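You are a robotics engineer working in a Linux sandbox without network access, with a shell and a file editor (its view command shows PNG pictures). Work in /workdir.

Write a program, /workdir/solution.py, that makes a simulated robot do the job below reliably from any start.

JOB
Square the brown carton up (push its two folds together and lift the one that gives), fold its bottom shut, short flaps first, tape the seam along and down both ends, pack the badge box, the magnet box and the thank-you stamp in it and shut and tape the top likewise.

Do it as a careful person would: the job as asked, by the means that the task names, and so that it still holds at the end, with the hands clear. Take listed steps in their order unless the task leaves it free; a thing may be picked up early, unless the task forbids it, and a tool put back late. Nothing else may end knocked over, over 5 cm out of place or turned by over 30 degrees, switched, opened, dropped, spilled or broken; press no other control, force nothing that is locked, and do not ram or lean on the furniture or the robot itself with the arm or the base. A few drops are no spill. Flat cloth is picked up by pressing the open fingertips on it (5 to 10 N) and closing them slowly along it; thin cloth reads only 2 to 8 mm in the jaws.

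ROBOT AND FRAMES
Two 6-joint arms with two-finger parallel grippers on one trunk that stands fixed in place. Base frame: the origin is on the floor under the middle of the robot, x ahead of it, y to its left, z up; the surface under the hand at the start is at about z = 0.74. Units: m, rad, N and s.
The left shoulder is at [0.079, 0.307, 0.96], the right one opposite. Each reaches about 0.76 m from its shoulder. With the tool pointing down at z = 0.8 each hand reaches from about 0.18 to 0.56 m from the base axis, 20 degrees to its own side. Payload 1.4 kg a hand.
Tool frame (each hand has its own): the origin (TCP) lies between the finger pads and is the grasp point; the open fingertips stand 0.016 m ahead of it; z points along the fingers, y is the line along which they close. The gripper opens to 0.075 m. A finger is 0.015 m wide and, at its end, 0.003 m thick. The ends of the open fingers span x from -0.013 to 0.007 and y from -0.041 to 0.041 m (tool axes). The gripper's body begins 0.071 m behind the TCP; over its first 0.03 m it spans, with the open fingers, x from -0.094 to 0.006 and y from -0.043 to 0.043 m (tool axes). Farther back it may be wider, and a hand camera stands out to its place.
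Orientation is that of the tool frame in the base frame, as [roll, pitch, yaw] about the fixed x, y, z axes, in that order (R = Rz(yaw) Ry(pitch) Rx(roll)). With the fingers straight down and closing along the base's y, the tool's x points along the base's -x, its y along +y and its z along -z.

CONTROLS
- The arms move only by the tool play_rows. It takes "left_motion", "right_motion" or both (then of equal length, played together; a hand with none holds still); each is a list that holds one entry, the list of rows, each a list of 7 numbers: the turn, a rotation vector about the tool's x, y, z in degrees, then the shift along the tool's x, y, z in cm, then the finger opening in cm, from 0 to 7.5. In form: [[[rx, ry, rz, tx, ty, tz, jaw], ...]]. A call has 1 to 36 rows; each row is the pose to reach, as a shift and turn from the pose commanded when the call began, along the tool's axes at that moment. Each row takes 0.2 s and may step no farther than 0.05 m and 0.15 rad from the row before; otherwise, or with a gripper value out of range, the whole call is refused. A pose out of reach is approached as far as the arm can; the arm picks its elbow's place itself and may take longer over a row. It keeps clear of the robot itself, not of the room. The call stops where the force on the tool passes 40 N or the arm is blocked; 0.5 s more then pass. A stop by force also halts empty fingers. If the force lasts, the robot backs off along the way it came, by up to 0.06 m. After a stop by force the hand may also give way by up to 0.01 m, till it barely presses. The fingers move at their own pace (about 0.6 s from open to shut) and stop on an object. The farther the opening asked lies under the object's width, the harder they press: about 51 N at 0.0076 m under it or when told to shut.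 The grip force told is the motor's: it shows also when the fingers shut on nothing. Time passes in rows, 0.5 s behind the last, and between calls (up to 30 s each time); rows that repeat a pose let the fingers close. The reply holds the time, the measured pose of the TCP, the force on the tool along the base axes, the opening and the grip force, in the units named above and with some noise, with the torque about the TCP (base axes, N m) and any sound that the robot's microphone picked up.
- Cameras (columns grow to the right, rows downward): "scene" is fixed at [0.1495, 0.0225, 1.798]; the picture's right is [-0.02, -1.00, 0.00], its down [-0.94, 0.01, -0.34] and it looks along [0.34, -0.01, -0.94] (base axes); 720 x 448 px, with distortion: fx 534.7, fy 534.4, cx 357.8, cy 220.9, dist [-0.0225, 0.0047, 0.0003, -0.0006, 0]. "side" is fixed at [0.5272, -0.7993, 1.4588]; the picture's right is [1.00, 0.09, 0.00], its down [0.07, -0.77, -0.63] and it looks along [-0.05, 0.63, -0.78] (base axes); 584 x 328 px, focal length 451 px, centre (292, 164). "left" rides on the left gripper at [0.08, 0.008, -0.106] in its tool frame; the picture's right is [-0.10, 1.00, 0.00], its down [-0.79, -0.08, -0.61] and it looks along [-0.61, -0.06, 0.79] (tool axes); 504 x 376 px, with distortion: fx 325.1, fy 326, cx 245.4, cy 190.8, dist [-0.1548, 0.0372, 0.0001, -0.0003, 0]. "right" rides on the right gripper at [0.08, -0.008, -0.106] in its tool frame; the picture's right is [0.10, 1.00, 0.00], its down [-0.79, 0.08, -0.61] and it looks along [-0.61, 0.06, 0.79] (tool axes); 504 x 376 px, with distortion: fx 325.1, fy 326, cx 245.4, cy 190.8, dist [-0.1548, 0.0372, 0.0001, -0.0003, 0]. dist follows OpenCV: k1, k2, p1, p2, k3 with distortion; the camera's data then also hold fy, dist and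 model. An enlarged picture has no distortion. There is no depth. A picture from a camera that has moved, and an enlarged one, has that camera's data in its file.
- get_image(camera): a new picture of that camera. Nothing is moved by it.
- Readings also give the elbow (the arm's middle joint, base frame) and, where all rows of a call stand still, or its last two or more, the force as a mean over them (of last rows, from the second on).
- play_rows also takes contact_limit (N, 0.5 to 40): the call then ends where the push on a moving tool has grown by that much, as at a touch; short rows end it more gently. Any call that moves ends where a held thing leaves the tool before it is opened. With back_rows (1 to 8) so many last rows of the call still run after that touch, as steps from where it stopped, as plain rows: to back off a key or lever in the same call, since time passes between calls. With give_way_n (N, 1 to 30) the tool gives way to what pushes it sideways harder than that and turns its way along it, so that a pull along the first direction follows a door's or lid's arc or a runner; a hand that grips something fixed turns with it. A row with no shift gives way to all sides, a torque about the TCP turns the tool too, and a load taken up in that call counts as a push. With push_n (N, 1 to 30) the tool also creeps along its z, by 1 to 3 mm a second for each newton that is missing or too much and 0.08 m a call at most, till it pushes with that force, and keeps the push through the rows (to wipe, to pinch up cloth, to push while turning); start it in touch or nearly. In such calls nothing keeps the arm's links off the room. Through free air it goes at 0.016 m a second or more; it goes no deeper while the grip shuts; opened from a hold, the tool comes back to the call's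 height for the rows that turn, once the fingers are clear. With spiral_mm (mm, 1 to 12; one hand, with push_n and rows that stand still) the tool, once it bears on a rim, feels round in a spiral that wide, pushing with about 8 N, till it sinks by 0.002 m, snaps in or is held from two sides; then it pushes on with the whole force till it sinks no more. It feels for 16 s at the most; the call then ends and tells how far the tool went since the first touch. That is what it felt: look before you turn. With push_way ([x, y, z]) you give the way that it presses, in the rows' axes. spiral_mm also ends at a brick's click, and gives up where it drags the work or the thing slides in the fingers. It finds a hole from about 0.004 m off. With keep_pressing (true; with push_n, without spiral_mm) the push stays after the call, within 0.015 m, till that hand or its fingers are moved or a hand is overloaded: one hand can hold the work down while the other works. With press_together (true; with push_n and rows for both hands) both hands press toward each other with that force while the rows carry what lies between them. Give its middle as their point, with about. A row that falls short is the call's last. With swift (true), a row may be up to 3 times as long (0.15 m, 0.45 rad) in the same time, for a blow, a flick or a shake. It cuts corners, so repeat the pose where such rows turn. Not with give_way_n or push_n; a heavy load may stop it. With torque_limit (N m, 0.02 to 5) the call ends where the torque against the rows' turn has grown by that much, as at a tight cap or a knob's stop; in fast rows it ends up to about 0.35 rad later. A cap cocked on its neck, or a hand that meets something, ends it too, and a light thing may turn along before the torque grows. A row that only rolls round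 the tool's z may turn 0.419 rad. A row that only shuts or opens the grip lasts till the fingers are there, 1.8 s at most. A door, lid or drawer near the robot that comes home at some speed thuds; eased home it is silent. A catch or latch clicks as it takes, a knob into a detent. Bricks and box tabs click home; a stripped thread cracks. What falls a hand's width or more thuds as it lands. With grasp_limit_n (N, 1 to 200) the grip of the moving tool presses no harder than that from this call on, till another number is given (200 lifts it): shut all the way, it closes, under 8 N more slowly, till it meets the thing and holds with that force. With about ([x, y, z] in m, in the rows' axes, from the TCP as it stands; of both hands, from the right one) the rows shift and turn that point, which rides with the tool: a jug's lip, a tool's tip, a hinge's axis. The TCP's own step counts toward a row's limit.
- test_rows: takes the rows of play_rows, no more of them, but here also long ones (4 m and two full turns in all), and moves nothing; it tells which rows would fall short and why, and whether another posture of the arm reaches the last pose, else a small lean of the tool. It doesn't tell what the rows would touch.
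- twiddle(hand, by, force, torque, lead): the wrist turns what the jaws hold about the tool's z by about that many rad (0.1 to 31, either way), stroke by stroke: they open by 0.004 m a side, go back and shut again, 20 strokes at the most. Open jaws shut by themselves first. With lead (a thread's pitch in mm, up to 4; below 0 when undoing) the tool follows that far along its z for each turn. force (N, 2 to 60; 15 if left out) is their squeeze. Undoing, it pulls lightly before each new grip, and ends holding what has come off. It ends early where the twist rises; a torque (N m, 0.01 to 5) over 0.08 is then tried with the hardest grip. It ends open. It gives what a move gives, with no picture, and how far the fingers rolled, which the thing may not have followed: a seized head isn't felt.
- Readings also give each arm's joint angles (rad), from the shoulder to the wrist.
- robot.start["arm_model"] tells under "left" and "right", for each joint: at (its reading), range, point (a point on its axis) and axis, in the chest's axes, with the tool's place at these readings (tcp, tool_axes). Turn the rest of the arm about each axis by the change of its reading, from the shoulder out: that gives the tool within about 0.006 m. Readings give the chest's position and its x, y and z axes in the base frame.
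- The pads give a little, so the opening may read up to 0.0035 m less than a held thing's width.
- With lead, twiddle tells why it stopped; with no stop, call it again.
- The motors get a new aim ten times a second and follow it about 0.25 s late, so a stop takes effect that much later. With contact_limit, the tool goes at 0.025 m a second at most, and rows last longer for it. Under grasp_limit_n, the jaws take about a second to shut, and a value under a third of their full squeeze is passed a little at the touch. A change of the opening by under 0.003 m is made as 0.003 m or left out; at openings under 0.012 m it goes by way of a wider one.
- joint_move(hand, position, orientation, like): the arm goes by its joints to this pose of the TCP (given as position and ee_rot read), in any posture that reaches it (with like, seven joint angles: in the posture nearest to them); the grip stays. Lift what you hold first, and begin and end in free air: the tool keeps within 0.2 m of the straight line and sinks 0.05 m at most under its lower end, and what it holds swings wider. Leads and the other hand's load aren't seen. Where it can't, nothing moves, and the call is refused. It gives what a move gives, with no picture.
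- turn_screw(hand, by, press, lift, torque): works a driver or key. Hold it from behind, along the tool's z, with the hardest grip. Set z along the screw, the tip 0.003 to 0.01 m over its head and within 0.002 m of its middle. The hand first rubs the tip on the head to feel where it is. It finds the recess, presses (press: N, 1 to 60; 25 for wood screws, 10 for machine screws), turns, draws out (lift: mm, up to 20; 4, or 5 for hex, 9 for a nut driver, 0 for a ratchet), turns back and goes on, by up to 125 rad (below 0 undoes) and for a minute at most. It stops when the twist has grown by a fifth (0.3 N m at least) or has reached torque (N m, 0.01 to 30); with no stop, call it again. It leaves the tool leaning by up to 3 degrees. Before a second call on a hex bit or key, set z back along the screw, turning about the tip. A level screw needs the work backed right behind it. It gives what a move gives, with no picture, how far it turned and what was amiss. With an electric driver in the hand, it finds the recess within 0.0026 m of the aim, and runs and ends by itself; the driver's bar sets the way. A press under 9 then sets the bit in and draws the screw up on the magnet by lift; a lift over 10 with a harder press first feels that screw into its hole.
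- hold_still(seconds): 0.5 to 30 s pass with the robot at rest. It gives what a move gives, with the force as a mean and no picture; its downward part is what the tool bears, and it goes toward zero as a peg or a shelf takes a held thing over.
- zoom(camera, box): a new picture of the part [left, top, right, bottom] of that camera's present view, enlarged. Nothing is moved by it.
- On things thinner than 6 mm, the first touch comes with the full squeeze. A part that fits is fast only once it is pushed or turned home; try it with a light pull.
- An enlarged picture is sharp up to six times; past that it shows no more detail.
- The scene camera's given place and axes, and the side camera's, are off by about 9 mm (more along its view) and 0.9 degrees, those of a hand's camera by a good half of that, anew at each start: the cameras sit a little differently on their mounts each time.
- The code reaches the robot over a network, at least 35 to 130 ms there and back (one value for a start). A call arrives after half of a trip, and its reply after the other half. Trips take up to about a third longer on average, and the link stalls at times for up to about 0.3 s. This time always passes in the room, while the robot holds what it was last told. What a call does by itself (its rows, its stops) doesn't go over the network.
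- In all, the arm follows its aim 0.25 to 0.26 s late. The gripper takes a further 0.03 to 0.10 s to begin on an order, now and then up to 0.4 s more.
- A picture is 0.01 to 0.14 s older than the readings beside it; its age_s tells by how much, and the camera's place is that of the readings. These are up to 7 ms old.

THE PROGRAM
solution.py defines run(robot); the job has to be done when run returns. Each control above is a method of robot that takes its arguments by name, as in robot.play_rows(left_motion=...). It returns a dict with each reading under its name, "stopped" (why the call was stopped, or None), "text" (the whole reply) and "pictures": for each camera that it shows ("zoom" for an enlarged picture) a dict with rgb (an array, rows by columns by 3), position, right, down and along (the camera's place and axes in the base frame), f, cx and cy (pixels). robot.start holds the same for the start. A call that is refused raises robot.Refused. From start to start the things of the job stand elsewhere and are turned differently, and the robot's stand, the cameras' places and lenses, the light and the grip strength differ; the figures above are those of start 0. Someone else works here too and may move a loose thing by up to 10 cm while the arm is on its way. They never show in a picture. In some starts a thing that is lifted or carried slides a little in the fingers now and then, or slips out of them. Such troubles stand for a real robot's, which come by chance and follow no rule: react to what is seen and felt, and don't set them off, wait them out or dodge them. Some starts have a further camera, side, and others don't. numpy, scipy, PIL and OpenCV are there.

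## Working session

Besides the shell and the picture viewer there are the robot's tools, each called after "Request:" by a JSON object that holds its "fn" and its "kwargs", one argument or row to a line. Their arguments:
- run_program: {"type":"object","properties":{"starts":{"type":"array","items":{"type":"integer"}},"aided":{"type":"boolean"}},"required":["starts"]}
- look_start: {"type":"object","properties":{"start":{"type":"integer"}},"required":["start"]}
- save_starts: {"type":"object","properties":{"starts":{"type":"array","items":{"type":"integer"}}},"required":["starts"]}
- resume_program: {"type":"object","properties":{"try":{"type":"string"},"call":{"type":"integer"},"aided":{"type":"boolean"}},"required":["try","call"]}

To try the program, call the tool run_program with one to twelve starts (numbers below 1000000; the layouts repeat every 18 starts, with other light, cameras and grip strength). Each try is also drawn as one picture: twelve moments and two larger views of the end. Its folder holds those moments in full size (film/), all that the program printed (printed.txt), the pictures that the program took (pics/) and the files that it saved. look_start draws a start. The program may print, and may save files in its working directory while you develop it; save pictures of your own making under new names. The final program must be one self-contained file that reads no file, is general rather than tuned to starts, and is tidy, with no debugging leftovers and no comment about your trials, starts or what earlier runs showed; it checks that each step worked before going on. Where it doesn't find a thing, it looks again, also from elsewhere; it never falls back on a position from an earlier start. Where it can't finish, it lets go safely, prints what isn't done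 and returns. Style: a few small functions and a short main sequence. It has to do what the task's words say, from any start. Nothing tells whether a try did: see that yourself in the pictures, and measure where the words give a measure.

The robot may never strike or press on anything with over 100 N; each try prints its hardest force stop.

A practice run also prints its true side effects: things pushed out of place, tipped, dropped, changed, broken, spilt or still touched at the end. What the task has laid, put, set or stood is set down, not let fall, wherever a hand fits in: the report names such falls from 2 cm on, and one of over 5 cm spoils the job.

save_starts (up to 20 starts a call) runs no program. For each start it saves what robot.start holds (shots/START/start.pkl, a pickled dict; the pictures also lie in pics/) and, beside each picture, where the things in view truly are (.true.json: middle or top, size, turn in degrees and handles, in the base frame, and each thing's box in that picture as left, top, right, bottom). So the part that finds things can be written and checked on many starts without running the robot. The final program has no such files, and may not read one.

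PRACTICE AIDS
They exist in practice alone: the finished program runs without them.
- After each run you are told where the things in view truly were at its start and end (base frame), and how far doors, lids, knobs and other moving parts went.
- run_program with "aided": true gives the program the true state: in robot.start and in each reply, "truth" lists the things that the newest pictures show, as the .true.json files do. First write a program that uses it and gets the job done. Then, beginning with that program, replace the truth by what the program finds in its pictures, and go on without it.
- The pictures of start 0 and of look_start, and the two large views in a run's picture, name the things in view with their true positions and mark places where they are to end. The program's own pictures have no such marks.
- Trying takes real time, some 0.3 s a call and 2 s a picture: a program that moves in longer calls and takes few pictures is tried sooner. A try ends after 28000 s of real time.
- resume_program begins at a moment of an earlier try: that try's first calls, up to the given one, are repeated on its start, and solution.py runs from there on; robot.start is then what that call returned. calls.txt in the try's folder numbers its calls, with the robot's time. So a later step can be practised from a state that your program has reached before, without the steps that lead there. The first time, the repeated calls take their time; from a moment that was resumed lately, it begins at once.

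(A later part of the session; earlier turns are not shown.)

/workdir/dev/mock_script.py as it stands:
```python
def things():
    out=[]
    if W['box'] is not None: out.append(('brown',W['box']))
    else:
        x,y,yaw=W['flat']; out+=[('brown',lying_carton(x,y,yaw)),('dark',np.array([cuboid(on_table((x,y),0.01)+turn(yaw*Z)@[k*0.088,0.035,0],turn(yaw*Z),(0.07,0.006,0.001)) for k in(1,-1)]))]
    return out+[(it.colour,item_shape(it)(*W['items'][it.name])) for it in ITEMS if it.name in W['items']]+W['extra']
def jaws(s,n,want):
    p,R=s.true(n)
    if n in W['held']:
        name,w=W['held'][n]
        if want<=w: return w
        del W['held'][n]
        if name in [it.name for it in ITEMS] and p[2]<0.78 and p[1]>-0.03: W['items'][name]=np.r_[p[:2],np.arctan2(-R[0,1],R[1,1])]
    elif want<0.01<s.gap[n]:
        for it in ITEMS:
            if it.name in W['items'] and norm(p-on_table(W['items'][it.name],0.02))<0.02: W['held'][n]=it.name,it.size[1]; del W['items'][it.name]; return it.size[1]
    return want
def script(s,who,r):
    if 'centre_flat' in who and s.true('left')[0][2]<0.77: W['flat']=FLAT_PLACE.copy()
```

```bash
cd /workdir && cat dev/off2.py dev/mock.py dev/e2[1-7].py; ls runs/064_start5 runs/064_start5/pics | head -60
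```

```text
import glob,os,json,pickle,sys,time
if os.path.exists('/workdir/v/m.png'): os.remove('/workdir/v/m.png')
for f in sorted(glob.glob('/workdir/src/[0-8]_*.py')): exec(compile(open(f).read(),f,'exec'))
np.set_printoptions(precision=3,suppress=True,linewidth=200)
def loadpic(f):
    c=json.load(open(f[:-4]+'.json')); c['rgb']=np.ascontiguousarray(cv2.imread(f)[...,::-1]); return c
def mkview(f,table=None):
    c=loadpic(f); v=View(c,table); v.rgb=cv2.undistort(c['rgb'],v.K,np.array(c['dist'],float)) if c.get('dist') else c['rgb']; return v
def draw(v,B,pose=None,scale=1,full=False,col=(255,0,0),im=None):
    im=cv2.resize(v.rgb,None,fx=scale,fy=scale) if im is None else im
    if B is None: return im
    if full:
        for b in v.project(B,pose):
            for i,j in EDGES: cv2.line(im,*[tuple(np.clip(np.round((b[k]+0.5)*scale-0.5),-9999,9999).astype(int).tolist()) for k in(i,j)],col,1)
    else:
        for q in outline(v,B,pose,0.005)[1]: cv2.circle(im,tuple(np.round((q+0.5)*scale-0.5).astype(int).tolist()),1,col,-1)
    return im
def sheet(ims,cols,w,out='/workdir/v/m.png',ar=0.72):
    h=int(w*ar); S=np.zeros((h*((len(ims)+cols-1)//cols),w*cols,3),np.uint8)
    for i,im in enumerate(ims):
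        k=min(w/im.shape[1],h/im.shape[0]); im=cv2.resize(im,None,fx=k,fy=k,interpolation=cv2.INTER_AREA)[:h,:w]; S[i//cols*h:i//cols*h+im.shape[0],i%cols*w:i%cols*w+im.shape[1]]=im
    cv2.imwrite(out,S[...,::-1])
def true_flat(T):
    P=[];Q=[]
    for k,q in(('c',(-0.075,0)),('c back wall',(0.075,0)),('c left wall',(-0.11,0)),('c back top flap',(0.075,0.0888)),('c back bottom flap',(0.075,-0.0888)),('c front top flap',(-0.075,0.0888)),('c front bottom flap',(-0.075,-0.0888)),('c left top flap',(-0.11,0.085)),('c left bottom flap',(-0.11,-0.085))):
        if k in T: P.append(T[k]['centre'][:2]); Q.append((q[1],-q[0]))
    P=np.array(P);Q=np.array(Q); zp=(P-P.mean(0))@[1,1j]; zq=(Q-Q.mean(0))@[1,1j]; yaw=np.angle((zp*zq.conj()).sum())
    return np.array((*(P.mean(0)-turn(yaw*Z)[:2,:2]@Q.mean(0)),yaw))
LAY=pickle.load(open('/workdir/dev/lay.pkl','rb'))
def rundir(r):
    r,*st=str(r).split(':'); return glob.glob('/workdir/runs/%03d_start%s'%(int(r),st[0] if st else '*'))[0]
def views(r,who=None,cam=None):
    d=rundir(r); P=pickle.load(open(d+'/pics.pkl','rb'))
    fs=sorted([f for f in glob.glob(d+'/pics/*.png') if not os.path.basename(f).startswith('000')],key=lambda f:int(os.path.basename(f).split('_')[0]))[-len(P):]
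    out=[]
    for f,e in zip(fs,P):
        if (who is None or e['who'] in who.split()) and (cam is None or any(f.endswith(c+'.png') for c in cam.split())): out.append((f,e))
    return out
def getview(fe):
    f,e=fe; v=mkview(f,e['table']); v.p,v.R=e['p'],e['R']; v.e=e; v.name=f"#{e['n']} {os.path.basename(f)[:-4]}"; return v
def masks(v,colour='brown'): return (np.dstack([v.mask(colour),v.mask('table')*0.4,v.mask('table')])*255).astype(np.uint8)
def label(im,t): im=im.copy(); cv2.putText(im,t,(4,im.shape[1]//22),0,im.shape[1]/700,(255,255,0),max(1,im.shape[1]//400)); return im
"""kinematic stand-in: catches python errors and unreachable aims. usage: mock.py start"""
import sys,os,pickle,inspect
os.makedirs('/tmp/mock',exist_ok=True); src=open('/workdir/solution.py').read(); ST=int(sys.argv[1]) if len(sys.argv)>1 else 1
START=pickle.load(open(f'/workdir/shots/{ST}/start.pkl','rb')); LAY=pickle.load(open('/workdir/dev/lay.pkl','rb'))[ST]
os.chdir('/tmp/mock'); exec(compile(src,'/workdir/solution.py','exec'))
COL=dict(table=(105,130,160),brown=(150,115,75),pink=(200,95,150),teal=(30,125,120),tape=(150,85,30),dark=(40,30,20))
W=dict(flat=true_flat(LAY),box=None,held={},items={it.name:np.r_[LAY[it.name]['centre'][:2],LAY[it.name]['yaw']*DEG] for it in ITEMS},extra=[])
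exec(open('/workdir/dev/mock_script.py').read())
class Refused(Exception): pass
class Mock:
    Refused=Refused
    def __init__(s):
        s.arms={n:Arm(n,k) for n,k in(('left',1),('right',-1))}; s.t=0; s.pics=0; s.start=dict(START); s.worst={}
        s.P={n:(np.array(START[n+'_position']),Rotation.from_euler('xyz',START[n+'_ee_rot']).as_matrix()) for n in s.arms}; s.gap={n:0.075 for n in s.arms}
        s.mount={n:(s.P[n][1].T@(np.array(c['position'])-s.P[n][0]),s.P[n][1].T@np.column_stack([c['right'],c['down'],c['along']])) for n in s.arms for c in[START['pictures'][n]]}
        if 'RESUME' in globals():
            for n,a in zip(s.arms,pickle.loads(RESUME)[1]['arms']): s.P[n]=a['sent']
        s.start['pictures']={'scene':s.render('scene')}
    def read(s,n):
        a=s.arms[n]; q=a.solve(*s.P[n])[0]
        if RIG: b=RIG.arms[n=='right']; q=q-b.lead-b.torques(q,b.aim.wrench)[1]/JOINT_STIFFNESS
        return (q,*a.chain(q)[:2])
    def true(s,n): a=s.arms[n]; return a.actual(s.read(n)[0],np.zeros(6),a.error)
    def reply(s):
        r=dict(stopped=None,time=s.t)
        for n in s.arms:
            q,p,R=s.read(n); r.update({n+'_position':p,n+'_ee_rot':Rotation.from_matrix(R).as_euler('xyz'),n+'_joint angles':np.insert(q,2,0),n+'_finger_gap':s.gap[n],n+'_ft_force':[0,0,0]})
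        script(s,[f.function for f in inspect.stack(0)],r); return r
    def play_rows(s,**k):
        who=[f.function for f in inspect.stack(0)[2:9] if f.function not in('send','move','go','travel','grip','shift','settle','call')][0]
        for n in s.arms:
            if n+'_motion' in k:
                rows=np.array(k[n+'_motion'][0]); p0,R0=s.P[n]; assert len(rows)<=36 and np.isfinite(rows).all()
                for r in rows:
                    p,R=p0+R0@r[3:6]/100,R0@turn(r[:3]*DEG); assert norm(p-s.P[n][0])<=0.05 and norm(turn_of(R.T@s.P[n][1]))<=0.15; s.P[n]=p,R
                    e=s.arms[n].ease([Aim(p,R)]); s.worst[who,n]=min(e,s.worst.get((who,n),9))
                s.gap[n]=jaws(s,n,rows[-1,6]/100)
        s.t+=0.2*len(rows)+0.6; return s.reply()
    def joint_move(s,hand,position,orientation,like):
        s.P[hand]=np.array(position),Rotation.from_euler('xyz',orientation).as_matrix(); s.t+=1.3; return s.reply()
    def render(s,cam,box=None):
        c=dict(START['pictures'][cam]); c['dist']=None; H,Wd=c['rgb'].shape[:2]; s.pics+=1
        p,R=np.array(c['position']),np.column_stack([c['right'],c['down'],c['along']])
        if cam in s.arms:
            m=s.mount[cam]; _,pr,Rr=s.read(cam); Rc=Rr@m[1]; c.update(position=pr+Rr@m[0],right=Rc[:,0],down=Rc[:,1],along=Rc[:,2]); pt,Rt=s.true(cam); p,R=pt+Rt@m[0],Rt@m[1]
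        if box: k=500/max(box[2]-box[0],box[3]-box[1]); c.update(f=c['f']*k,fy=c['f']*k,cx=(c['cx']-box[0])*k,cy=(c['cy']-box[1])*k); H,Wd=int((box[3]-box[1])*k),int((box[2]-box[0])*k)
        im=np.zeros((H,Wd,3),np.uint8); im[:]=COL['table']
        for col,B in things():
            d=(B-p)@R; uv=d[...,:2]/np.maximum(d[...,2:],0.01)*[c['f'],c['fy']]+[c['cx'],c['cy']]; im[paint((H,Wd),uv[(d[...,2]>0.02).all(1)])>0]=COL[col]
        c['rgb']=im; return c
    def get_image(s,camera): return dict(pictures={camera:s.render(camera)})
    def zoom(s,camera,box): return dict(pictures={'zoom':s.render(camera,box)})
M=Mock(); run(M)
L=open('log.txt').read().split('\n'); i=next((i for i,l in enumerate(L) if 'CRASH' in l),len(L))
print('\n'.join([l for l in L[:i] if l.startswith('==') or 'TROUBLE' in l]+L[i:][-9:])); print('pics',M.pics,'tight:',{k:round(v,2) for k,v in M.worst.items() if v<0.03})
def run(robot):
    g=Rig(robot); B=Box(g,0.917); h='right'; R=hold_frame(B,58,55)
    g.play({'left':[fing(B.at(-0.052,0.008,0.008),R,-10*Z,7.5)]},hold=2); g.show('hold'); B=Box(g,0.917)
    g.play({'left':[fing(B.at(-0.052,0.004,0.008),R,-13*Z,7.5)]},hold=2); g.show('hold'); B=Box(g,0.917)
    gun=take_gun(g); g.play({h:[gun.wp(B.at(0.12,-0.2,0.05),-B.u,50)]},joint=True,turn=0.1); g.pic('scene'); K=Roll(g,gun,B); U=np.array([1.,0,0])
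    K.go([(0.16,0,0.035)],72,step=0.03,gain=0); g.pic('right'); g.pic('scene'); K.go([(0.15,0,-0.05)],82,step=0.02,gain=0); K.go([(0.14,0,-0.05)],82); K.go([(0.135,0,-0.05)],82); g.pic('right'); g.pic('scene')
    K.go([(0.122,0,-0.05)],82,U,-2*U); K.go([(0.122,0,-0.05)],82,U,-2*U)
    for z,al in((-0.04,80),(-0.03,77),(-0.02,72),(-0.01,66),(0,60)): K.go([(0.122,0,z)],al,U,-2*U+1*Z)
    for a in(0.6,1.2):
        n=np.array([np.cos(a),0,np.sin(a)]); K.go([0.1105*U+0.0115*n],55,n,-2*n+1*np.cross(n,Y))
    for u in(0.1,0.085,0.07): K.go([(u,0,0.0115)],50,Z,-4*Z-2*U)
    g.pic('right'); g.zoom_at('scene',B.at(0.07,0,0),0.2); g.zoom_at('side',B.at(0.07,0,0),0.25); cstate(g); g.save()
def run(robot):
    g=Rig(robot); B=Box(g,0.917); h='right'; gun=Gun(g,35,-0.05); K=Roll(g,gun,B); U=np.array([1.,0,0])
    g.play({'left':[(g.aim['left'][0]+0.025*Z,g.aim['left'][1],None,N0)]}); g.by('left',0.1*B.v+0.01*Z); cstate(g)
    g.go('left',*look_pose('left',B.at(0.11,0,-0.02),-B.v-0.7*B.u-0.45*Z,0.2),joint=True,hold=2); g.pic('left'); g.show('look')
    R=hold_frame(B,85,50); B=Box(g,0.917); K.B=B; K.A=np.array([B.u,B.v,Z])
    g.play({'left':[fing(B.at(0,0.13,0.05),R,N0,7.5)]},joint=True); g.play({'left':[fing(B.at(0,0.064,0.02),R,N0,7.5),fing(B.at(0,0.064,0.004),R,-9*Z,7.5)]},rows_min=3,hold=1); g.show('press'); cstate(g)
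    for u in np.arange(0.05,-0.11,-0.015): K.go([(u,0,0.0115)],47,Z,-4*Z-2*U)
    g.pic('right'); cstate(g)
    for a in(0.0,0.5,1.0,1.4):
        n=np.array([-np.sin(a),0,np.cos(a)]); K.go([-0.1105*U+0.0115*n],45,n,-2*n+1*np.cross(n,Y))
    for z in(-0.01,-0.02,-0.03,-0.04,-0.05,-0.06): K.go([(-0.122,0,z)],42,U,2*U-1*Z)
    g.zoom_at('scene',B.at(-0.07,0,0),0.2); g.zoom_at('side',B.at(-0.07,0,0),0.25); cstate(g); g.save()
def run(robot):
    g=Rig(robot); B=Box(g,0.917); h='right'; gun=Gun(g,35,-0.05); K=Roll(g,gun,B); U=np.array([1.,0,0])
    g.zoom_at('scene',B.at(0.0,0,0),0.22)
    g.play({'left':[(g.aim['left'][0]+0.025*Z,g.aim['left'][1],None,N0)]}); g.by('left',0.1*B.v+0.01*Z); cstate(g)
    g.go('left',*look_pose('left',B.at(-0.01,0,0),-B.v-0.3*B.u-1.0*Z,0.25),joint=True,hold=2); g.pic('left'); g.show('look'); g.zoom_at('scene',B.at(0.0,0,0),0.22); g.save()
def run(robot):
    g=Rig(robot); B=Box(g,0.917); h='right'; gun=Gun(g,35,-0.05); K=Roll(g,gun,B); U=np.array([1.,0,0]); K.F=np.array([0.4,0.3,0])
    for u in(-0.08,-0.06,-0.04,-0.025): K.go([(u,0,0.0115)],47,Z,-3*Z)
    g.zoom_at('scene',B.at(0.0,0,0),0.22)
    for u,F in((-0.04,3),(-0.05,3),(-0.05,5),(-0.05,7),(-0.065,7),(-0.07,4),(-0.085,4),(-0.085,7),(-0.1,7),(-0.108,5)): K.go([(u,0,0.0115)],47,Z,-F*Z,tag=F)
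    g.zoom_at('scene',B.at(0.0,0,0),0.22)
    K.go([(-0.118,0,0.008)],45,Z,-2*Z); K.go([(-0.126,0,0.0)],43,None,N0); K.go([(-0.125,0,-0.01)],42,None,N0)
    for z in(-0.015,-0.025,-0.035,-0.045,-0.055): K.go([(-0.122,0,z)],42,U,3*U)
    g.zoom_at('scene',B.at(-0.07,0,0),0.2); g.zoom_at('side',B.at(-0.07,0,0),0.25); cstate(g); g.save()
def run(robot):
    g=Rig(robot); B=Box(g,0.917); h='right'; gun=Gun(g,35,-0.05); K=Roll(g,gun,B); U=np.array([1.,0,0])
    R=hold_frame(B,85,50); g.play({'left':[g.aim['left']+(None,wr(-16*Z,R))]},rows_min=3)
    for F in(4,5,6,7): K.go([(-0.122,0,-0.02)],42,U,F*U,tag=F)
    for z in(-0.035,-0.05): K.go([(-0.122,0,z)],42,U,6*U)
    g.zoom_at('side',B.at(-0.1,0,-0.03),0.2)
    for al in(50,56,62,68): K.go([(-0.122,0,-0.05)],al,U,5*U,turn=0.03)
    g.zoom_at('side',B.at(-0.1,0,-0.03),0.2)
    K.F*=0
    for u,z in((-0.135,-0.05),(-0.15,-0.04),(-0.15,0),(-0.15,0.04),(-0.1,0.06)): K.go([(u,0,z)],55,gain=0); g.zoom_at('side',B.at(-0.1,0,-0.03),0.2)
    cstate(g); g.save()
def run(robot):
    g=Rig(robot); B=Box(g,0.917); h='right'; gun=Gun(g,35,-0.05); K=Roll(g,gun,B); U=np.array([1.,0,0]); g.strict=False
    def test(tag,ex,v=0,F=7,u0=0.03):
        K.ex=np.array(ex,float); z=0.0115+0.025*abs(np.sin(ex[0]*D2R))
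        K.go([(u0,v,z+0.002)],47,Z,-1*Z,step=0.02,gain=0.3,tag='.'); K.go([(u0,v,z)],47,Z,-F*Z,tag=tag); K.go([(u0-0.04,v,z)],47,Z,-F*Z,tag=tag)
    test('base',(0,0,0)); K.go([(0.03,0,0.0115)],47,Z,-7*Z,tag='back')
    for y in(12,20,30,-12,-20): test(f'yaw{y}',(0,0,y))
    for t in(8,15,25,-8,-15,-25): test(f'tilt{t}',(t,0,0))
    for v in(-0.012,-0.018,-0.024,0.015,0.021): test(f'v{v}',(0,0,0),v)
    g.save()
def run(robot):
    g=Rig(robot); g.strict=False; rng=np.random.default_rng(0)
    for h in HANDS: g.by(h,0.05*Z)
    home(g); g.pic('scene'); c,u=flat(g); g.zoom_at('scene',c,0.4)
    for h in HANDS:
        s=SIDE[h]; n=0; sh=np.array([0.06,0.3*s,0.96])
        while n<20:
            p=np.array([rng.uniform(0.22,0.5),c[1]+rng.uniform(-0.05,0.3)*s,rng.uniform(0.88,1.1)]); z=unit(c+rng.normal(0,0.06,3)*[1,1,0]-p+rng.normal(0,0.05,3))
            R=frame(z,rng.normal(0,1,3)); q,m=ik(h,p,R); cam=p+R@[0.08,0,-0.106]; al=R@[-0.61,0,0.79]; d=c-cam
            if m<0.1 or unit(d)@unit(al+0.3*R@[0.79,0,0.61])<0.93 or cam[2]<0.93 or np.linalg.norm(d)<0.27 or np.hypot(*(p-sh)[:2])<0.2: continue
            try: g.jump(h,p,R)
            except robot.Refused: continue
            n+=1; g.note(robot.hold_still(seconds=0.5)); g.pic(h)
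        g.jump(h,np.array([0.3,0.36*s,1.06]),frame(lean(X,25),Y))
    g.save()
runs/064_start5:
calls.txt
film
film.png
log.txt
pics
pics.pkl
printed.txt
snaps.pkl
solution.py

runs/064_start5/pics:
230_zoom.json
230_zoom.png
231_zoom.json
231_zoom.png
235_scene.json
235_scene.png
237_scene.json
237_scene.png
239_scene.json
239_scene.png
241_scene.json
241_scene.png
243_scene.json
243_scene.png
246_zoom.json
246_zoom.png
251_scene.json
251_scene.png
258_zoom.json
258_zoom.png
262_scene.json
262_scene.png
264_scene.json
264_scene.png
266_scene.json
266_scene.png
268_scene.json
268_scene.png
271_zoom.json
271_zoom.png
275_scene.json
275_scene.png
277_scene.json
277_scene.png
279_scene.json
279_scene.png
281_scene.json
281_scene.png
284_zoom.json
284_zoom.png
285_side.json
285_side.png
```

```bash
cd /workdir && cat runs/064_start5/log.txt | cut -c1-220; ./m.py -r 64 -s -9 -c 3 -w 520
```

```text
== fold_short_flaps #189 304s C[357 -61 866] el-90 az16 W88 B0/0/0/-5 T0/0/1/0
#190 pic scene find_box
  box [356 -64] [16 88 0 0 0 2 -5] 0.77 0.97 true C[357 -61 866] el-90 az16 W88 B0/0/0/-5 T0/0/1/0
#191 308s fold_short_flaps |l[508 -15 1002] e[-4 2 -6]1d F[-4 1 -2] g55 |r[200 -112 1009] e[-1 -1 0]1d F[3 0 1] g55 C[357 -61 866] el-90 az16 W88 B0/0/0/-5 T0/0/1/0
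#192 309s fold_short_flaps |l[513 -17 971] e[2 0 2]0d F[-4 3 -2] g55 |r[200 -111 966] e[0 0 -3]1d F[1 0 1] g55 C[357 -61 866] el-90 az16 W88 B0/0/0/-5 T0/0/1/0
#193 314s fold_short_flaps |l[446 -27 877] e[1 8 -10]2d F[4 -3 3] g55 |r[260 -95 881] e[-7 -4 -6]2d F[-1 0 2] g55 C[352 -61 866] el-90 az20 W90 B139/134/0/-5 T0/0/0/1
#194 pic scene fold_short_flaps
  in C[352 -61 866] el-90 az20 W90 B139/134/0/-5 T0/0/0/1
#195 316s fold_short_flaps |l[452 -25 876] e[7 10 -12]2d F[4 -1 0] g12 |r[253 -99 882] e[-13 -7 -6]4d F[-3 -2 4] g14 C[353 -62 866] el-90 az21 W87 B169/166/0/-4 T0/0/0/1
#196 pic scene fold_short_flaps
  squeezed C[353 -62 866] el-90 az21 W87 B169/166/0/-4 T0/0/0/1
#197 318s fold_short_flaps |l[451 -26 876] e[6 9 -11]2d F[5 -2 1] g55 |r[258 -97 881] e[-8 -5 -6]3d F[-1 0 1] g55 C[352 -62 866] el-90 az21 W88 B145/135/0/-5 T0/0/0/1
#198 pic scene fold_short_flaps
  squeezed C[352 -62 866] el-90 az21 W88 B145/135/0/-5 T0/0/0/1
#199 320s fold_short_flaps |l[452 -27 876] e[7 9 -11]2d F[5 -2 0] g13 |r[253 -100 881] e[-12 -8 -6]4d F[-4 0 4] g14 C[354 -62 866] el-90 az21 W88 B167/166/0/-4 T0/0/0/1
#200 pic scene fold_short_flaps
  squeezed C[354 -62 866] el-90 az21 W88 B167/166/0/-4 T0/0/0/1
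#201 322s fold_short_flaps |l[452 -27 876] e[7 8 -11]2d F[1 -1 2] g55 |r[258 -98 881] e[-8 -6 -6]3d F[-2 0 1] g55 C[353 -62 866] el-90 az21 W88 B144/136/0/-5 T0/0/0/1
#202 pic scene fold_short_flaps
  squeezed C[353 -62 866] el-90 az21 W88 B144/136/0/-5 T0/0/0/1
#203 324s fold_short_flaps |l[469 -24 1002] e[1 4 -6]1d F[3 -2 2] g55 |r[246 -99 1007] e[3 -1 -1]2d F[-1 1 -1] g55 C[356 -62 866] el-90 az20 W88 B97/96/0/-5 T0/0/0/1
== fold_long_flaps #203 324s C[356 -62 866] el-90 az20 W88 B97/96/0/-5 T0/0/0/1
#204 327s rest C[356 -62 866] el-90 az20 W88 B97/96/0/-5 T0/0/0/1
#205 pic scene find_box
  box [355 -65] [20 88 -1 95 95 1 -6] 0.68 0.9 true C[356 -62 866] el-90 az20 W88 B97/96/0/-5 T0/0/0/1
#206 330s bring_to_work_place |r[388 -140 1028] e[-1 -1 -2]0d F[-2 -1 -2] g50 C[356 -62 866] el-90 az20 W88 B97/96/0/-5 T0/0/0/1
#207 332s bring_to_work_place |r[388 -140 958] e[-1 -1 -2]1d F[2 0 2] g50 C[356 -62 866] el-90 az20 W88 B97/96/0/-5 T0/0/0/1
#208 334s bring_to_work_place |r[388 -139 958] e[-1 0 -1]0d F[2 0 2] g2 C[358 -64 866] el-90 az20 W88 B97/96/0/-6 T0/0/0/1
#209 335s bring_to_work_place |r[391 -145 977] e[0 -1 -3]1d F[-1 0 -2] g2 C[357 -64 889] el-88 az20 W88 B97/96/0/-9 T0/0/0/1
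#210 pic scene bring_to_work_place
  hang C[354 -65 889] el-88 az20 W88 B97/96/0/-9 T0/0/0/1
#211 336s set_down |r[382 -144 976] e[-2 -3 -5]2d F[2 1 -1] g2 C[353 -64 888] el-88 az17 W88 B97/96/0/-9 T0/0/0/1
#212 339s set_down |r[379 -132 959] e[-3 0 -1]1d F[-3 -2 -1] g2 C[354 -59 867] el-89 az16 W88 B97/96/0/-2 T0/0/0/1
#213 340s set_down |r[381 -131 959] e[0 1 0]0d F[-2 -2 1] g2 C[356 -59 867] el-89 az16 W89 B97/96/0/-1 T0/0/0/1
#214 341s set_down |r[384 -135 959] e[2 -2 0]1d F[-2 -2 -1] g30 C[356 -60 866] el-90 az16 W89 B97/96/0/-5 T0/0/0/1
#215 342s set_down |r[391 -131 1012] e[9 1 3]2d F[-2 -2 -2] g30 C[356 -60 866] el-90 az16 W89 B97/96/0/-5 T0/0/0/1
#216 345s rest C[356 -60 866] el-90 az16 W89 B97/96/0/-5 T0/0/0/1
#217 pic scene find_box
  box [355 -63] [16 89 0 95 95 1 -6] 0.73 0.94 true C[356 -60 866] el-90 az16 W89 B97/96/0/-5 T0/0/0/1
  ease [[0.51, 0.65, 0.65, 0.76], [0.08, 0.27, 0.27, 0.27]]
#218 349s crease_long_flap |l[318 54 1004] e[-2 -2 -5]1d F[-2 2 -2] g0 |r[387 -179 937] e[-1 -2 -2]1d F[-2 0 -2] g75 C[356 -60 866] el-90 az16 W89 B97/96/0/-5 T0/0/0/1
#219 351s crease_long_flap |l[324 36 964] e[-4 5 -5]2d F[-1 2 -1] g0 |r[377 -152 895] e[-3 0 -5]1d F[3 -1 -1] g75 C[356 -60 866] el-90 az16 W89 B97/96/0/-5 T0/0/0/1
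#220 353s crease_long_flap |l[336 1 963] e[0 -1 -4]1d F[-4 10 1] g0 |r[375 -141 898] e[-4 3 -1]1d F[4 -6 0] g75 C[358 -61 866] el-90 az16 W87 B97/96/23/-5 T0/0/0/0
#221 pic scene crease_long_flap
  long 22 0.45 -6 C[358 -61 866] el-90 az16 W87 B97/96/23/-5 T0/0/0/0
#222 355s crease_long_flap |l[342 -10 952] e[0 7 -5]2d F[-3 8 4] g0 |r[375 -141 898] e[-3 3 -2]1d F[2 -6 -1] g75 C[358 -61 866] el-90 az16 W87 B97/96/41/-5 T0/0/0/0
#223 pic scene crease_long_flap
  long 45 0.41 -1 C[358 -61 866] el-90 az16 W87 B97/96/42/-5 T0/0/0/0
#224 356s crease_long_flap |l[345 -24 933] e[-1 6 -7]2d F[-1 4 6] g0 |r[375 -142 898] e[-3 2 -2]1d F[1 -2 -1] g75 C[358 -61 866] el-90 az16 W87 B97/96/71/-5 T0/0/0/0
#225 pic scene crease_long_flap
  long 68 0.4 -5 C[358 -61 866] el-90 az16 W87 B97/96/71/-5 T0/0/0/0
#226 358s crease_long_flap |l[345 -27 920] e[-2 9 1]2d F[0 1 11] g0 |r[376 -144 898] e[-2 0 -2]1d F[3 -1 0] g75 C[358 -61 866] el-90 az16 W87 B97/96/90/-5 T0/0/0/0
#227 pic scene crease_long_flap
  long 90 0.37 1 C[358 -61 866] el-90 az16 W87 B97/96/90/-5 T0/0/0/0
#228 360s crease_long_flap |l[332 19 977] e[1 -2 0]0d F[0 -3 1] g0 |r[386 -167 900] e[0 1 0]0d F[-3 2 0] g75 C[358 -62 866] el-90 az16 W87 B97/96/46/-5 T0/0/0/0
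#229 365s rest C[358 -62 866] el-90 az16 W87 B97/96/46/-5 T0/0/0/0
#230 pic scene find_box
  box [357 -65] [16 87 -1 95 95 44 -5] 0.86 0.98 true C[358 -62 866] el-90 az16 W87 B97/96/46/-5 T0/0/0/0
  ease [[0.81, 0.78, 0.78, 0.78], [0.37, 0.56, 0.64, 0.8]]
#231 368s crease_long_flap |l[320 54 934] e[-4 5 -5]2d F[0 1 1] g75 |r[389 -185 1005] e[-2 -1 -5]2d F[-2 -1 -2] g0 C[358 -62 866] el-90 az16 W87 B97/96/46/-5 T0/0/0/0
#232 370s crease_long_flap |l[326 27 892] e[-6 3 -7]2d F[-2 2 1] g75 |r[382 -159 968] e[-2 -1 -1]1d F[2 1 0] g0 C[358 -61 866] el-90 az16 W87 B97/96/46/-5 T0/0/0/0
#233 372s crease_long_flap |l[334 16 897] e[0 0 -3]0d F[-3 8 0] g75 |r[372 -127 963] e[-3 3 -4]1d F[2 -7 3] g0 C[359 -65 866] el-90 az16 W87 B97/96/46/22 T0/0/-1/0
#234 pic scene crease_long_flap
  long 22 0.45 -5 C[359 -65 866] el-90 az16 W87 B97/96/46/22 T0/0/-1/0
#235 374s crease_long_flap |l[333 16 896] e[-1 0 -3]0d F[-3 8 0] g75 |r[368 -128 949] e[-2 -16 -7]4d F[2 -7 6] g0 C[359 -65 866] el-90 az16 W87 B97/96/46/29 T0/0/0/0
#236 pic scene crease_long_flap
  long 45 0.42 6 C[359 -65 866] el-90 az16 W87 B97/96/46/29 T0/0/0/0
#237 375s crease_long_flap |l[329 21 892] e[-5 5 -7]2d F[-4 8 0] g75 |r[367 -130 931] e[0 -31 -8]8d F[2 -9 8] g0 C[357 -59 866] el-90 az16 W87 B97/96/46/34 T0/0/4/-1
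#238 pic scene crease_long_flap
  long 68 0.46 6 C[357 -59 866] el-90 az16 W87 B97/96/46/34 T0/0/4/-1
#239 377s crease_long_flap |l[326 26 886] e[-8 10 -12]4d F[-2 3 1] g75 |r[367 -131 919] e[2 -37 1]9d F[0 -7 19] g0 C[356 -54 866] el-90 az16 W87 B97/96/46/39 T0/0/7/-4
#240 pic scene crease_long_flap
  long 90 0.5 1 C[356 -54 866] el-90 az16 W87 B97/96/46/39 T0/0/7/-4
#241 379s crease_long_flap |l[322 44 894] e[-5 4 -6]2d F[2 -1 0] g75 |r[381 -150 976] e[0 -1 -1]1d F[0 0 -2] g0 C[359 -62 866] el-90 az17 W87 B96/96/46/17 T0/0/1/-1
== peek #241 379s C[359 -62 866] el-90 az17 W87 B96/96/46/17 T0/0/1/-1
#242 383s rest C[359 -62 866] el-90 az17 W87 B96/96/46/17 T0/0/1/-1
#243 pic scene find_box
  box [359 -65] [16 88 0 95 95 44 46] 0.83 0.97 true C[359 -62 866] el-90 az17 W87 B96/96/46/17 T0/0/1/-1
#244 pic side peek
== end #244 383s C[359 -62 866] el-90 az17 W87 B96/96/46/17 T0/0/1/-1
runs/064_start5 9 (1560, 1029)
```

View /workdir/v/m.png

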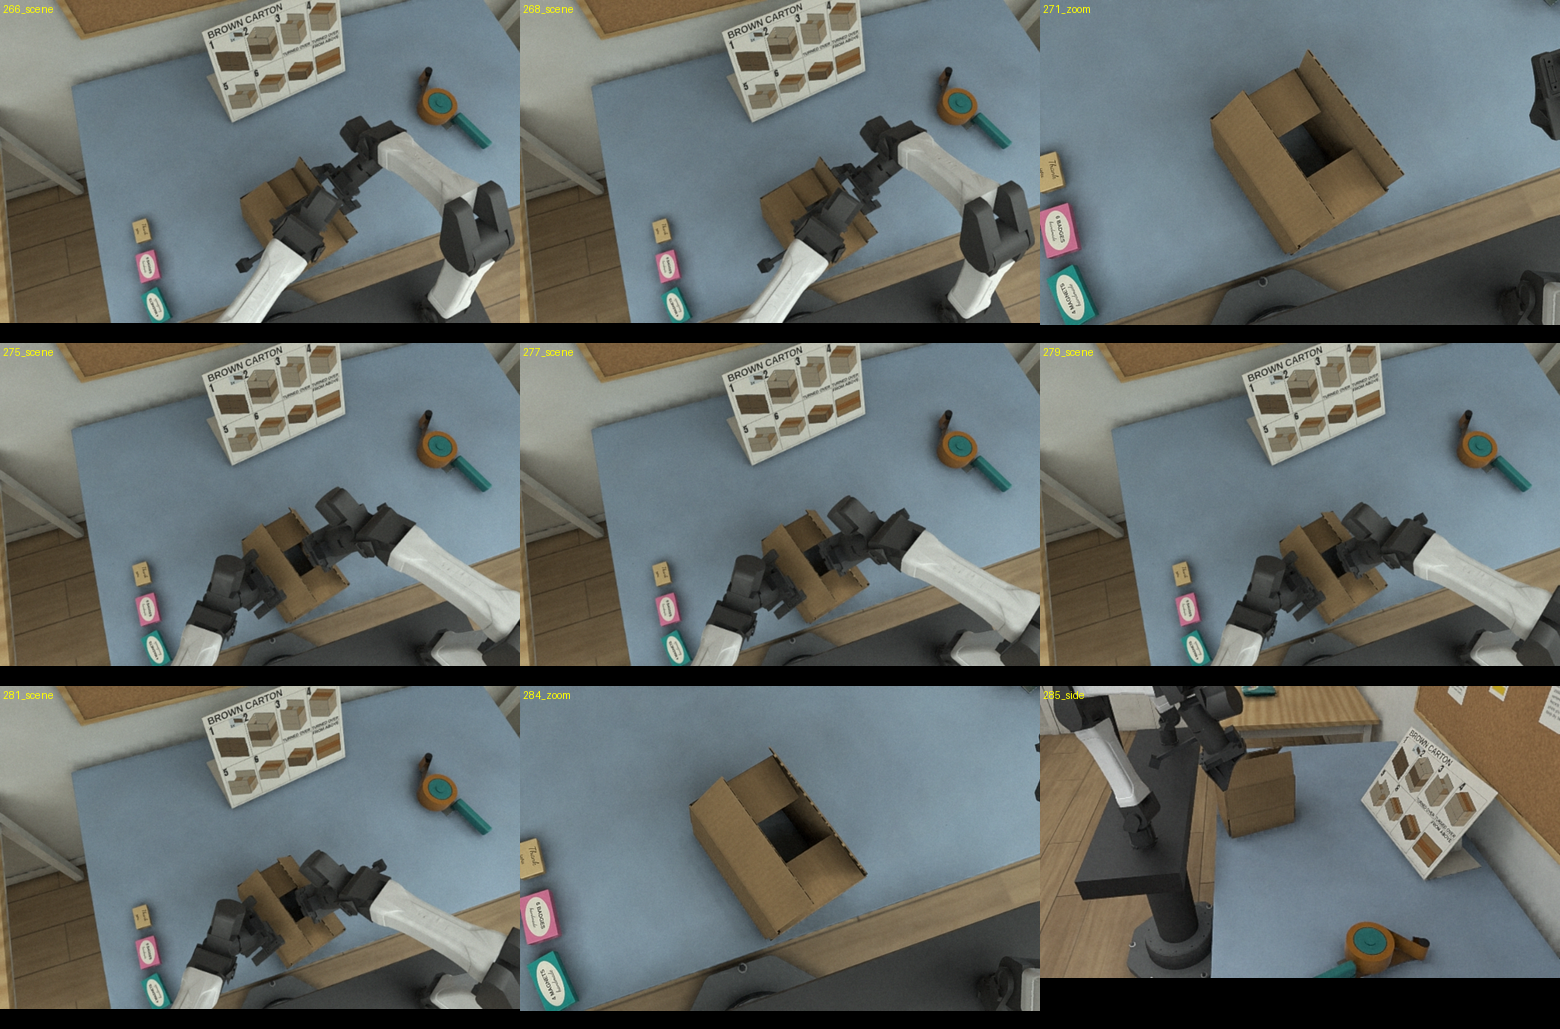

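```bash
cd /workdir && grep -l "take_gun(g); g.play" runs/*/solution.py; grep -l "K.go" runs/*/solution.py | while read f; do d=$(dirname $f); echo $d $(ls $d/pics | grep -c right.png) $(ls $d); done; cat dev/t_gun.py; cat /tmp/t.py
```

```text
runs/042_start1/solution.py
runs/046_start1/solution.py
runs/042_start1 3 calls.txt film film.png log.pkl log.txt pics printed.txt solution.py
runs/046_start1 3 calls.txt film film.png log.pkl log.txt pics printed.txt solution.py
runs/047_start1 1 calls.txt film film.png log.pkl log.txt pics printed.txt solution.py
runs/049_start1 0 calls.txt film film.png log.pkl log.txt pics printed.txt solution.py
runs/050_start1 0 calls.txt film film.png log.pkl log.txt pics printed.txt solution.py
runs/051_start1 0 calls.txt film film.png log.pkl log.txt pics printed.txt solution.py
exec(open('dev/base.py').read())
import glob
guns=[]
for s in range(18):
    t=[t for t in json.load(open(f'shots/{s}/pics/000_scene.true.json'))['things']+json.load(open(f'shots/{s}/pics/000_side.true.json'))['things'] if 'gun' in t['name']]
    guns.append(t[0] if t else None)
def grip(phi,gx=-0.07): return np.array([gx,-0.017,0]),frame(X*np.sin(phi)-Z*np.cos(phi),Y)
ROLLER=np.array([0.1415,-0.051,0])
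for phi in (0,15,30,45,60):
    ms=[]
    for G in guns:
        if G is None: ms.append(9); continue
        Rg=Rz(G['yaw']*D2R); p,R=grip(phi*D2R); ms.append(ik('right',G['centre']+Rg@p,Rg@R)[1])
    print(phi,np.round(ms,2))
print([(G['centre'][:2],G['yaw'],G['size']) for G in guns if G])
def gunpose(roller,t,al):
    xg=-np.sin(al)*Z-np.cos(al)*t; yg=np.cos(al)*Z-np.sin(al)*t; Rg=np.column_stack([xg,yg,np.cross(xg,yg)]); return roller-Rg@ROLLER,Rg
for phi in (0,15,30,45,60):
  p,R=grip(phi*D2R)
  for az in (180,200,225,250,270,160,135):
    t=Rz(az*D2R)@X; best=[]
    for cx in np.arange(0.3,0.56,0.05):
      for cy in np.arange(-0.35,0.16,0.05):
        m=9
        for zt in (0.845,0.92):
          for s,dz,al in ((-0.125,-0.045,45),(-0.125,0.012,45),(0,0.012,45),(0.125,0.012,45),(0.125,-0.045,45),(0.13,-0.045,75)):
            c,Rg=gunpose(np.array([cx,cy,zt+dz])+s*t,t,al*D2R); m=min(m,ik('right',c+Rg@p,Rg@R)[1])
        best.append((round(m,2),round(cx,2),round(cy,2)))
    best.sort(reverse=True); print(phi,az,sum(b[0]>0.05 for b in best),[tuple(map(float,b)) for b in best[:4]])
def peek(rig):
    find_box(rig,np.radians([95,95,45,45]))
    try: rig.robot.get_image(camera='side')
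    except Exception: pass
```

```bash
cd /workdir && ls runs/046_start1/pics | grep png | tr '\n' ' '; cut -c1-190 runs/046_start1/log.txt | tail -32; ./m.py -r 46 -s -9 -c 3 -w 560
```

```text
168_scene.png 169_side.png 170_scene.png 172_side.png 173_scene.png 175_side.png 176_scene.png 187_scene.png 189_right.png 190_scene.png 194_right.png 195_scene.png 209_right.png 210_zoom.png 211_zoom.png 212_side.png 213_scene.png    carton  [370. -51. 864.] a [-0.    0.02 -1.  ] u [0.98 0.2  0.  ] bB=90 fB=90 lB=91 rB=90 bT=19 fT=-7 lT=0 rT=0 bW=92 lW=88 rW=88
#142 hold t=181.5 |l [312 -40 940] e[2 6 3][1 0 1] F[ 0  2 10] g74.9 |r [ 408 -111  971] e[-1 -1  1][0 0 0] F[ 0  1 -1] g0.0
   carton  [370. -50. 864.] a [-0.    0.02 -1.  ] u [0.98 0.19 0.  ] bB=90 fB=90 lB=91 rB=90 bT=18 fT=-7 lT=0 rT=0 bW=92 lW=88 rW=88
#145 hold t=182.8 |l [312 -46 936] e[1 3 0][1 0 0] F[-3  5 16] g74.9 |r [ 408 -111  972] e[-1 -1  1][0 0 0] F[ 0  0 -1] g0.0
   carton  [370. -54. 864.] a [-0.01  0.02 -1.  ] u [ 0.98  0.22 -0.01] bB=90 fB=90 lB=91 rB=90 bT=19 fT=-7 lT=1 rT=0 bW=92 lW=88 rW=88
  ?? unreachable right [ 0.5    -0.0251  1.1446] [0.243  0.9405 0.2402 1.6144 0.6187 1.6105]
#158  aim[160   0  35] true[160   9  49] off[-3  2  1] Fi[0. 0. 0.] Fr[-1 -1 -3] yaw7 tilt93 al69 box[ 3 -1] 
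  ?? unreachable right [ 0.5225 -0.0176  1.0606] [0.2486 1.1079 0.2402 1.6151 0.6362 1.6005]
#161  aim[150   0 -50] true[154   2 -46] off[-5  1 -1] Fi[0. 0. 0.] Fr[ 1  0 -3] yaw5 tilt91 al79 box[ 3 -1] 
  ?? unreachable right [ 0.5131 -0.0185  1.0621] [0.2519 1.0961 0.2402 1.6189 0.6398 1.6012]
#162  aim[140   0 -50] true[165   1 -21] off[-3  1 -1] Fi[-1.8 -0.1 -2.3] Fr[-2  1 -4] yaw4 tilt91 al75 box[ 3 -1] 
  ?? unreachable right [ 0.5065 -0.0191  1.0622] [0.2532 1.0925 0.2402 1.6194 0.6412 1.6048]
#163  aim[135   0 -50] true[124  -6 -77] off[-4  2 -3] Fi[-1.   0.4 -0.2] Fr[ 1  0 -6] yaw-16 tilt89 al85 box[ 2 -1] 
#166  aim[122   0 -50] true[126  -2 -57] off[-1  2 -3] Fi[-1.   0.6  0.3] Fr[ 7  0 -3] yaw-4 tilt90 al82 box[ 2 -1] 
  ?? unreachable right [ 0.4946 -0.0227  1.0642] [0.2528 1.0156 0.3801 1.6264 0.637  1.5385]
#167  aim[122   0 -50] true[142   8 -29] off[-3  2 -2] Fi[-1.  -0.1 -1.3] Fr[ 0  0 -3] yaw10 tilt92 al78 box[ 2 -1] 
#168  aim[122   0 -40] true[123   4 -53] off[-3  1 -5] Fi[-1.  -0.3 -0.4] Fr[ 4  0 -5] yaw8 tilt91 al81 box[ 0 -1] rip
#169  aim[122   0 -30] true[122   6 -27] off[-2  2 -3] Fi[-1.  -0.7 -0.6] Fr[ 7 -2 -3] yaw5 tilt92 al77 box[ 0 -1] 
#170  aim[122   0 -20] true[123   1 -21] off[-2  2 -2] Fi[-1.  -0.9 -0.4] Fr[ 7 -1 -2] yaw2 tilt91 al72 box[ 0 -1] 
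#171  aim[122   0 -10] true[122   1  -8] off[-3  3 -1] Fi[-1.  -0.9 -0.5] Fr[ 7 -2 -3] yaw1 tilt91 al66 box[ 0 -1] 
#172  aim[122   0   0] true[120  -2   2] off[-2  2  0] Fi[-1.  -0.7 -0.7] Fr[ 4 -1 -2] yaw0 tilt90 al60 box[ 0 -1] 
#173  aim[120   0   6] true[116  -3   5] off[-3  1  1] Fi[-1.  -0.5 -0.7] Fr[ 5 -1 -1] yaw0 tilt90 al56 box[ 0 -1] 
#174  aim[115   0  11] true[116  -4   8] off[-1  2  1] Fi[-1.1 -0.2 -0.6] Fr[ 5 -1  0] yaw-1 tilt90 al55 box[ 0 -1] 
#175  aim[100   0  12] true[87  3 11] off[-1  2  2] Fi[-0.1 -0.4 -0.6] Fr[ 3 -2  3] yaw1 tilt91 al52 box[ 0 -1] rip
#176  aim[85  0 12] true[76  3 11] off[-2  3  3] Fi[ 0.5 -0.6 -0.6] Fr[ 3 -1  2] yaw1 tilt91 al52 box[ 0 -1] 
#177  aim[70  0 12] true[63  2 12] off[-2  4  3] Fi[ 1.  -0.8 -0.6] Fr[3 0 2] yaw1 tilt91 al51 box[ 0 -1] rip
   carton  [366. -55. 864.] a [-0.01  0.02 -1.  ] u [ 0.97  0.24 -0.  ] bB=90 fB=90 lB=91 rB=90 bT=19 fT=-7 lT=1 rT=0 bW=92 lW=88 rW=88
runs/046_start1 9 (1680, 1107)
```

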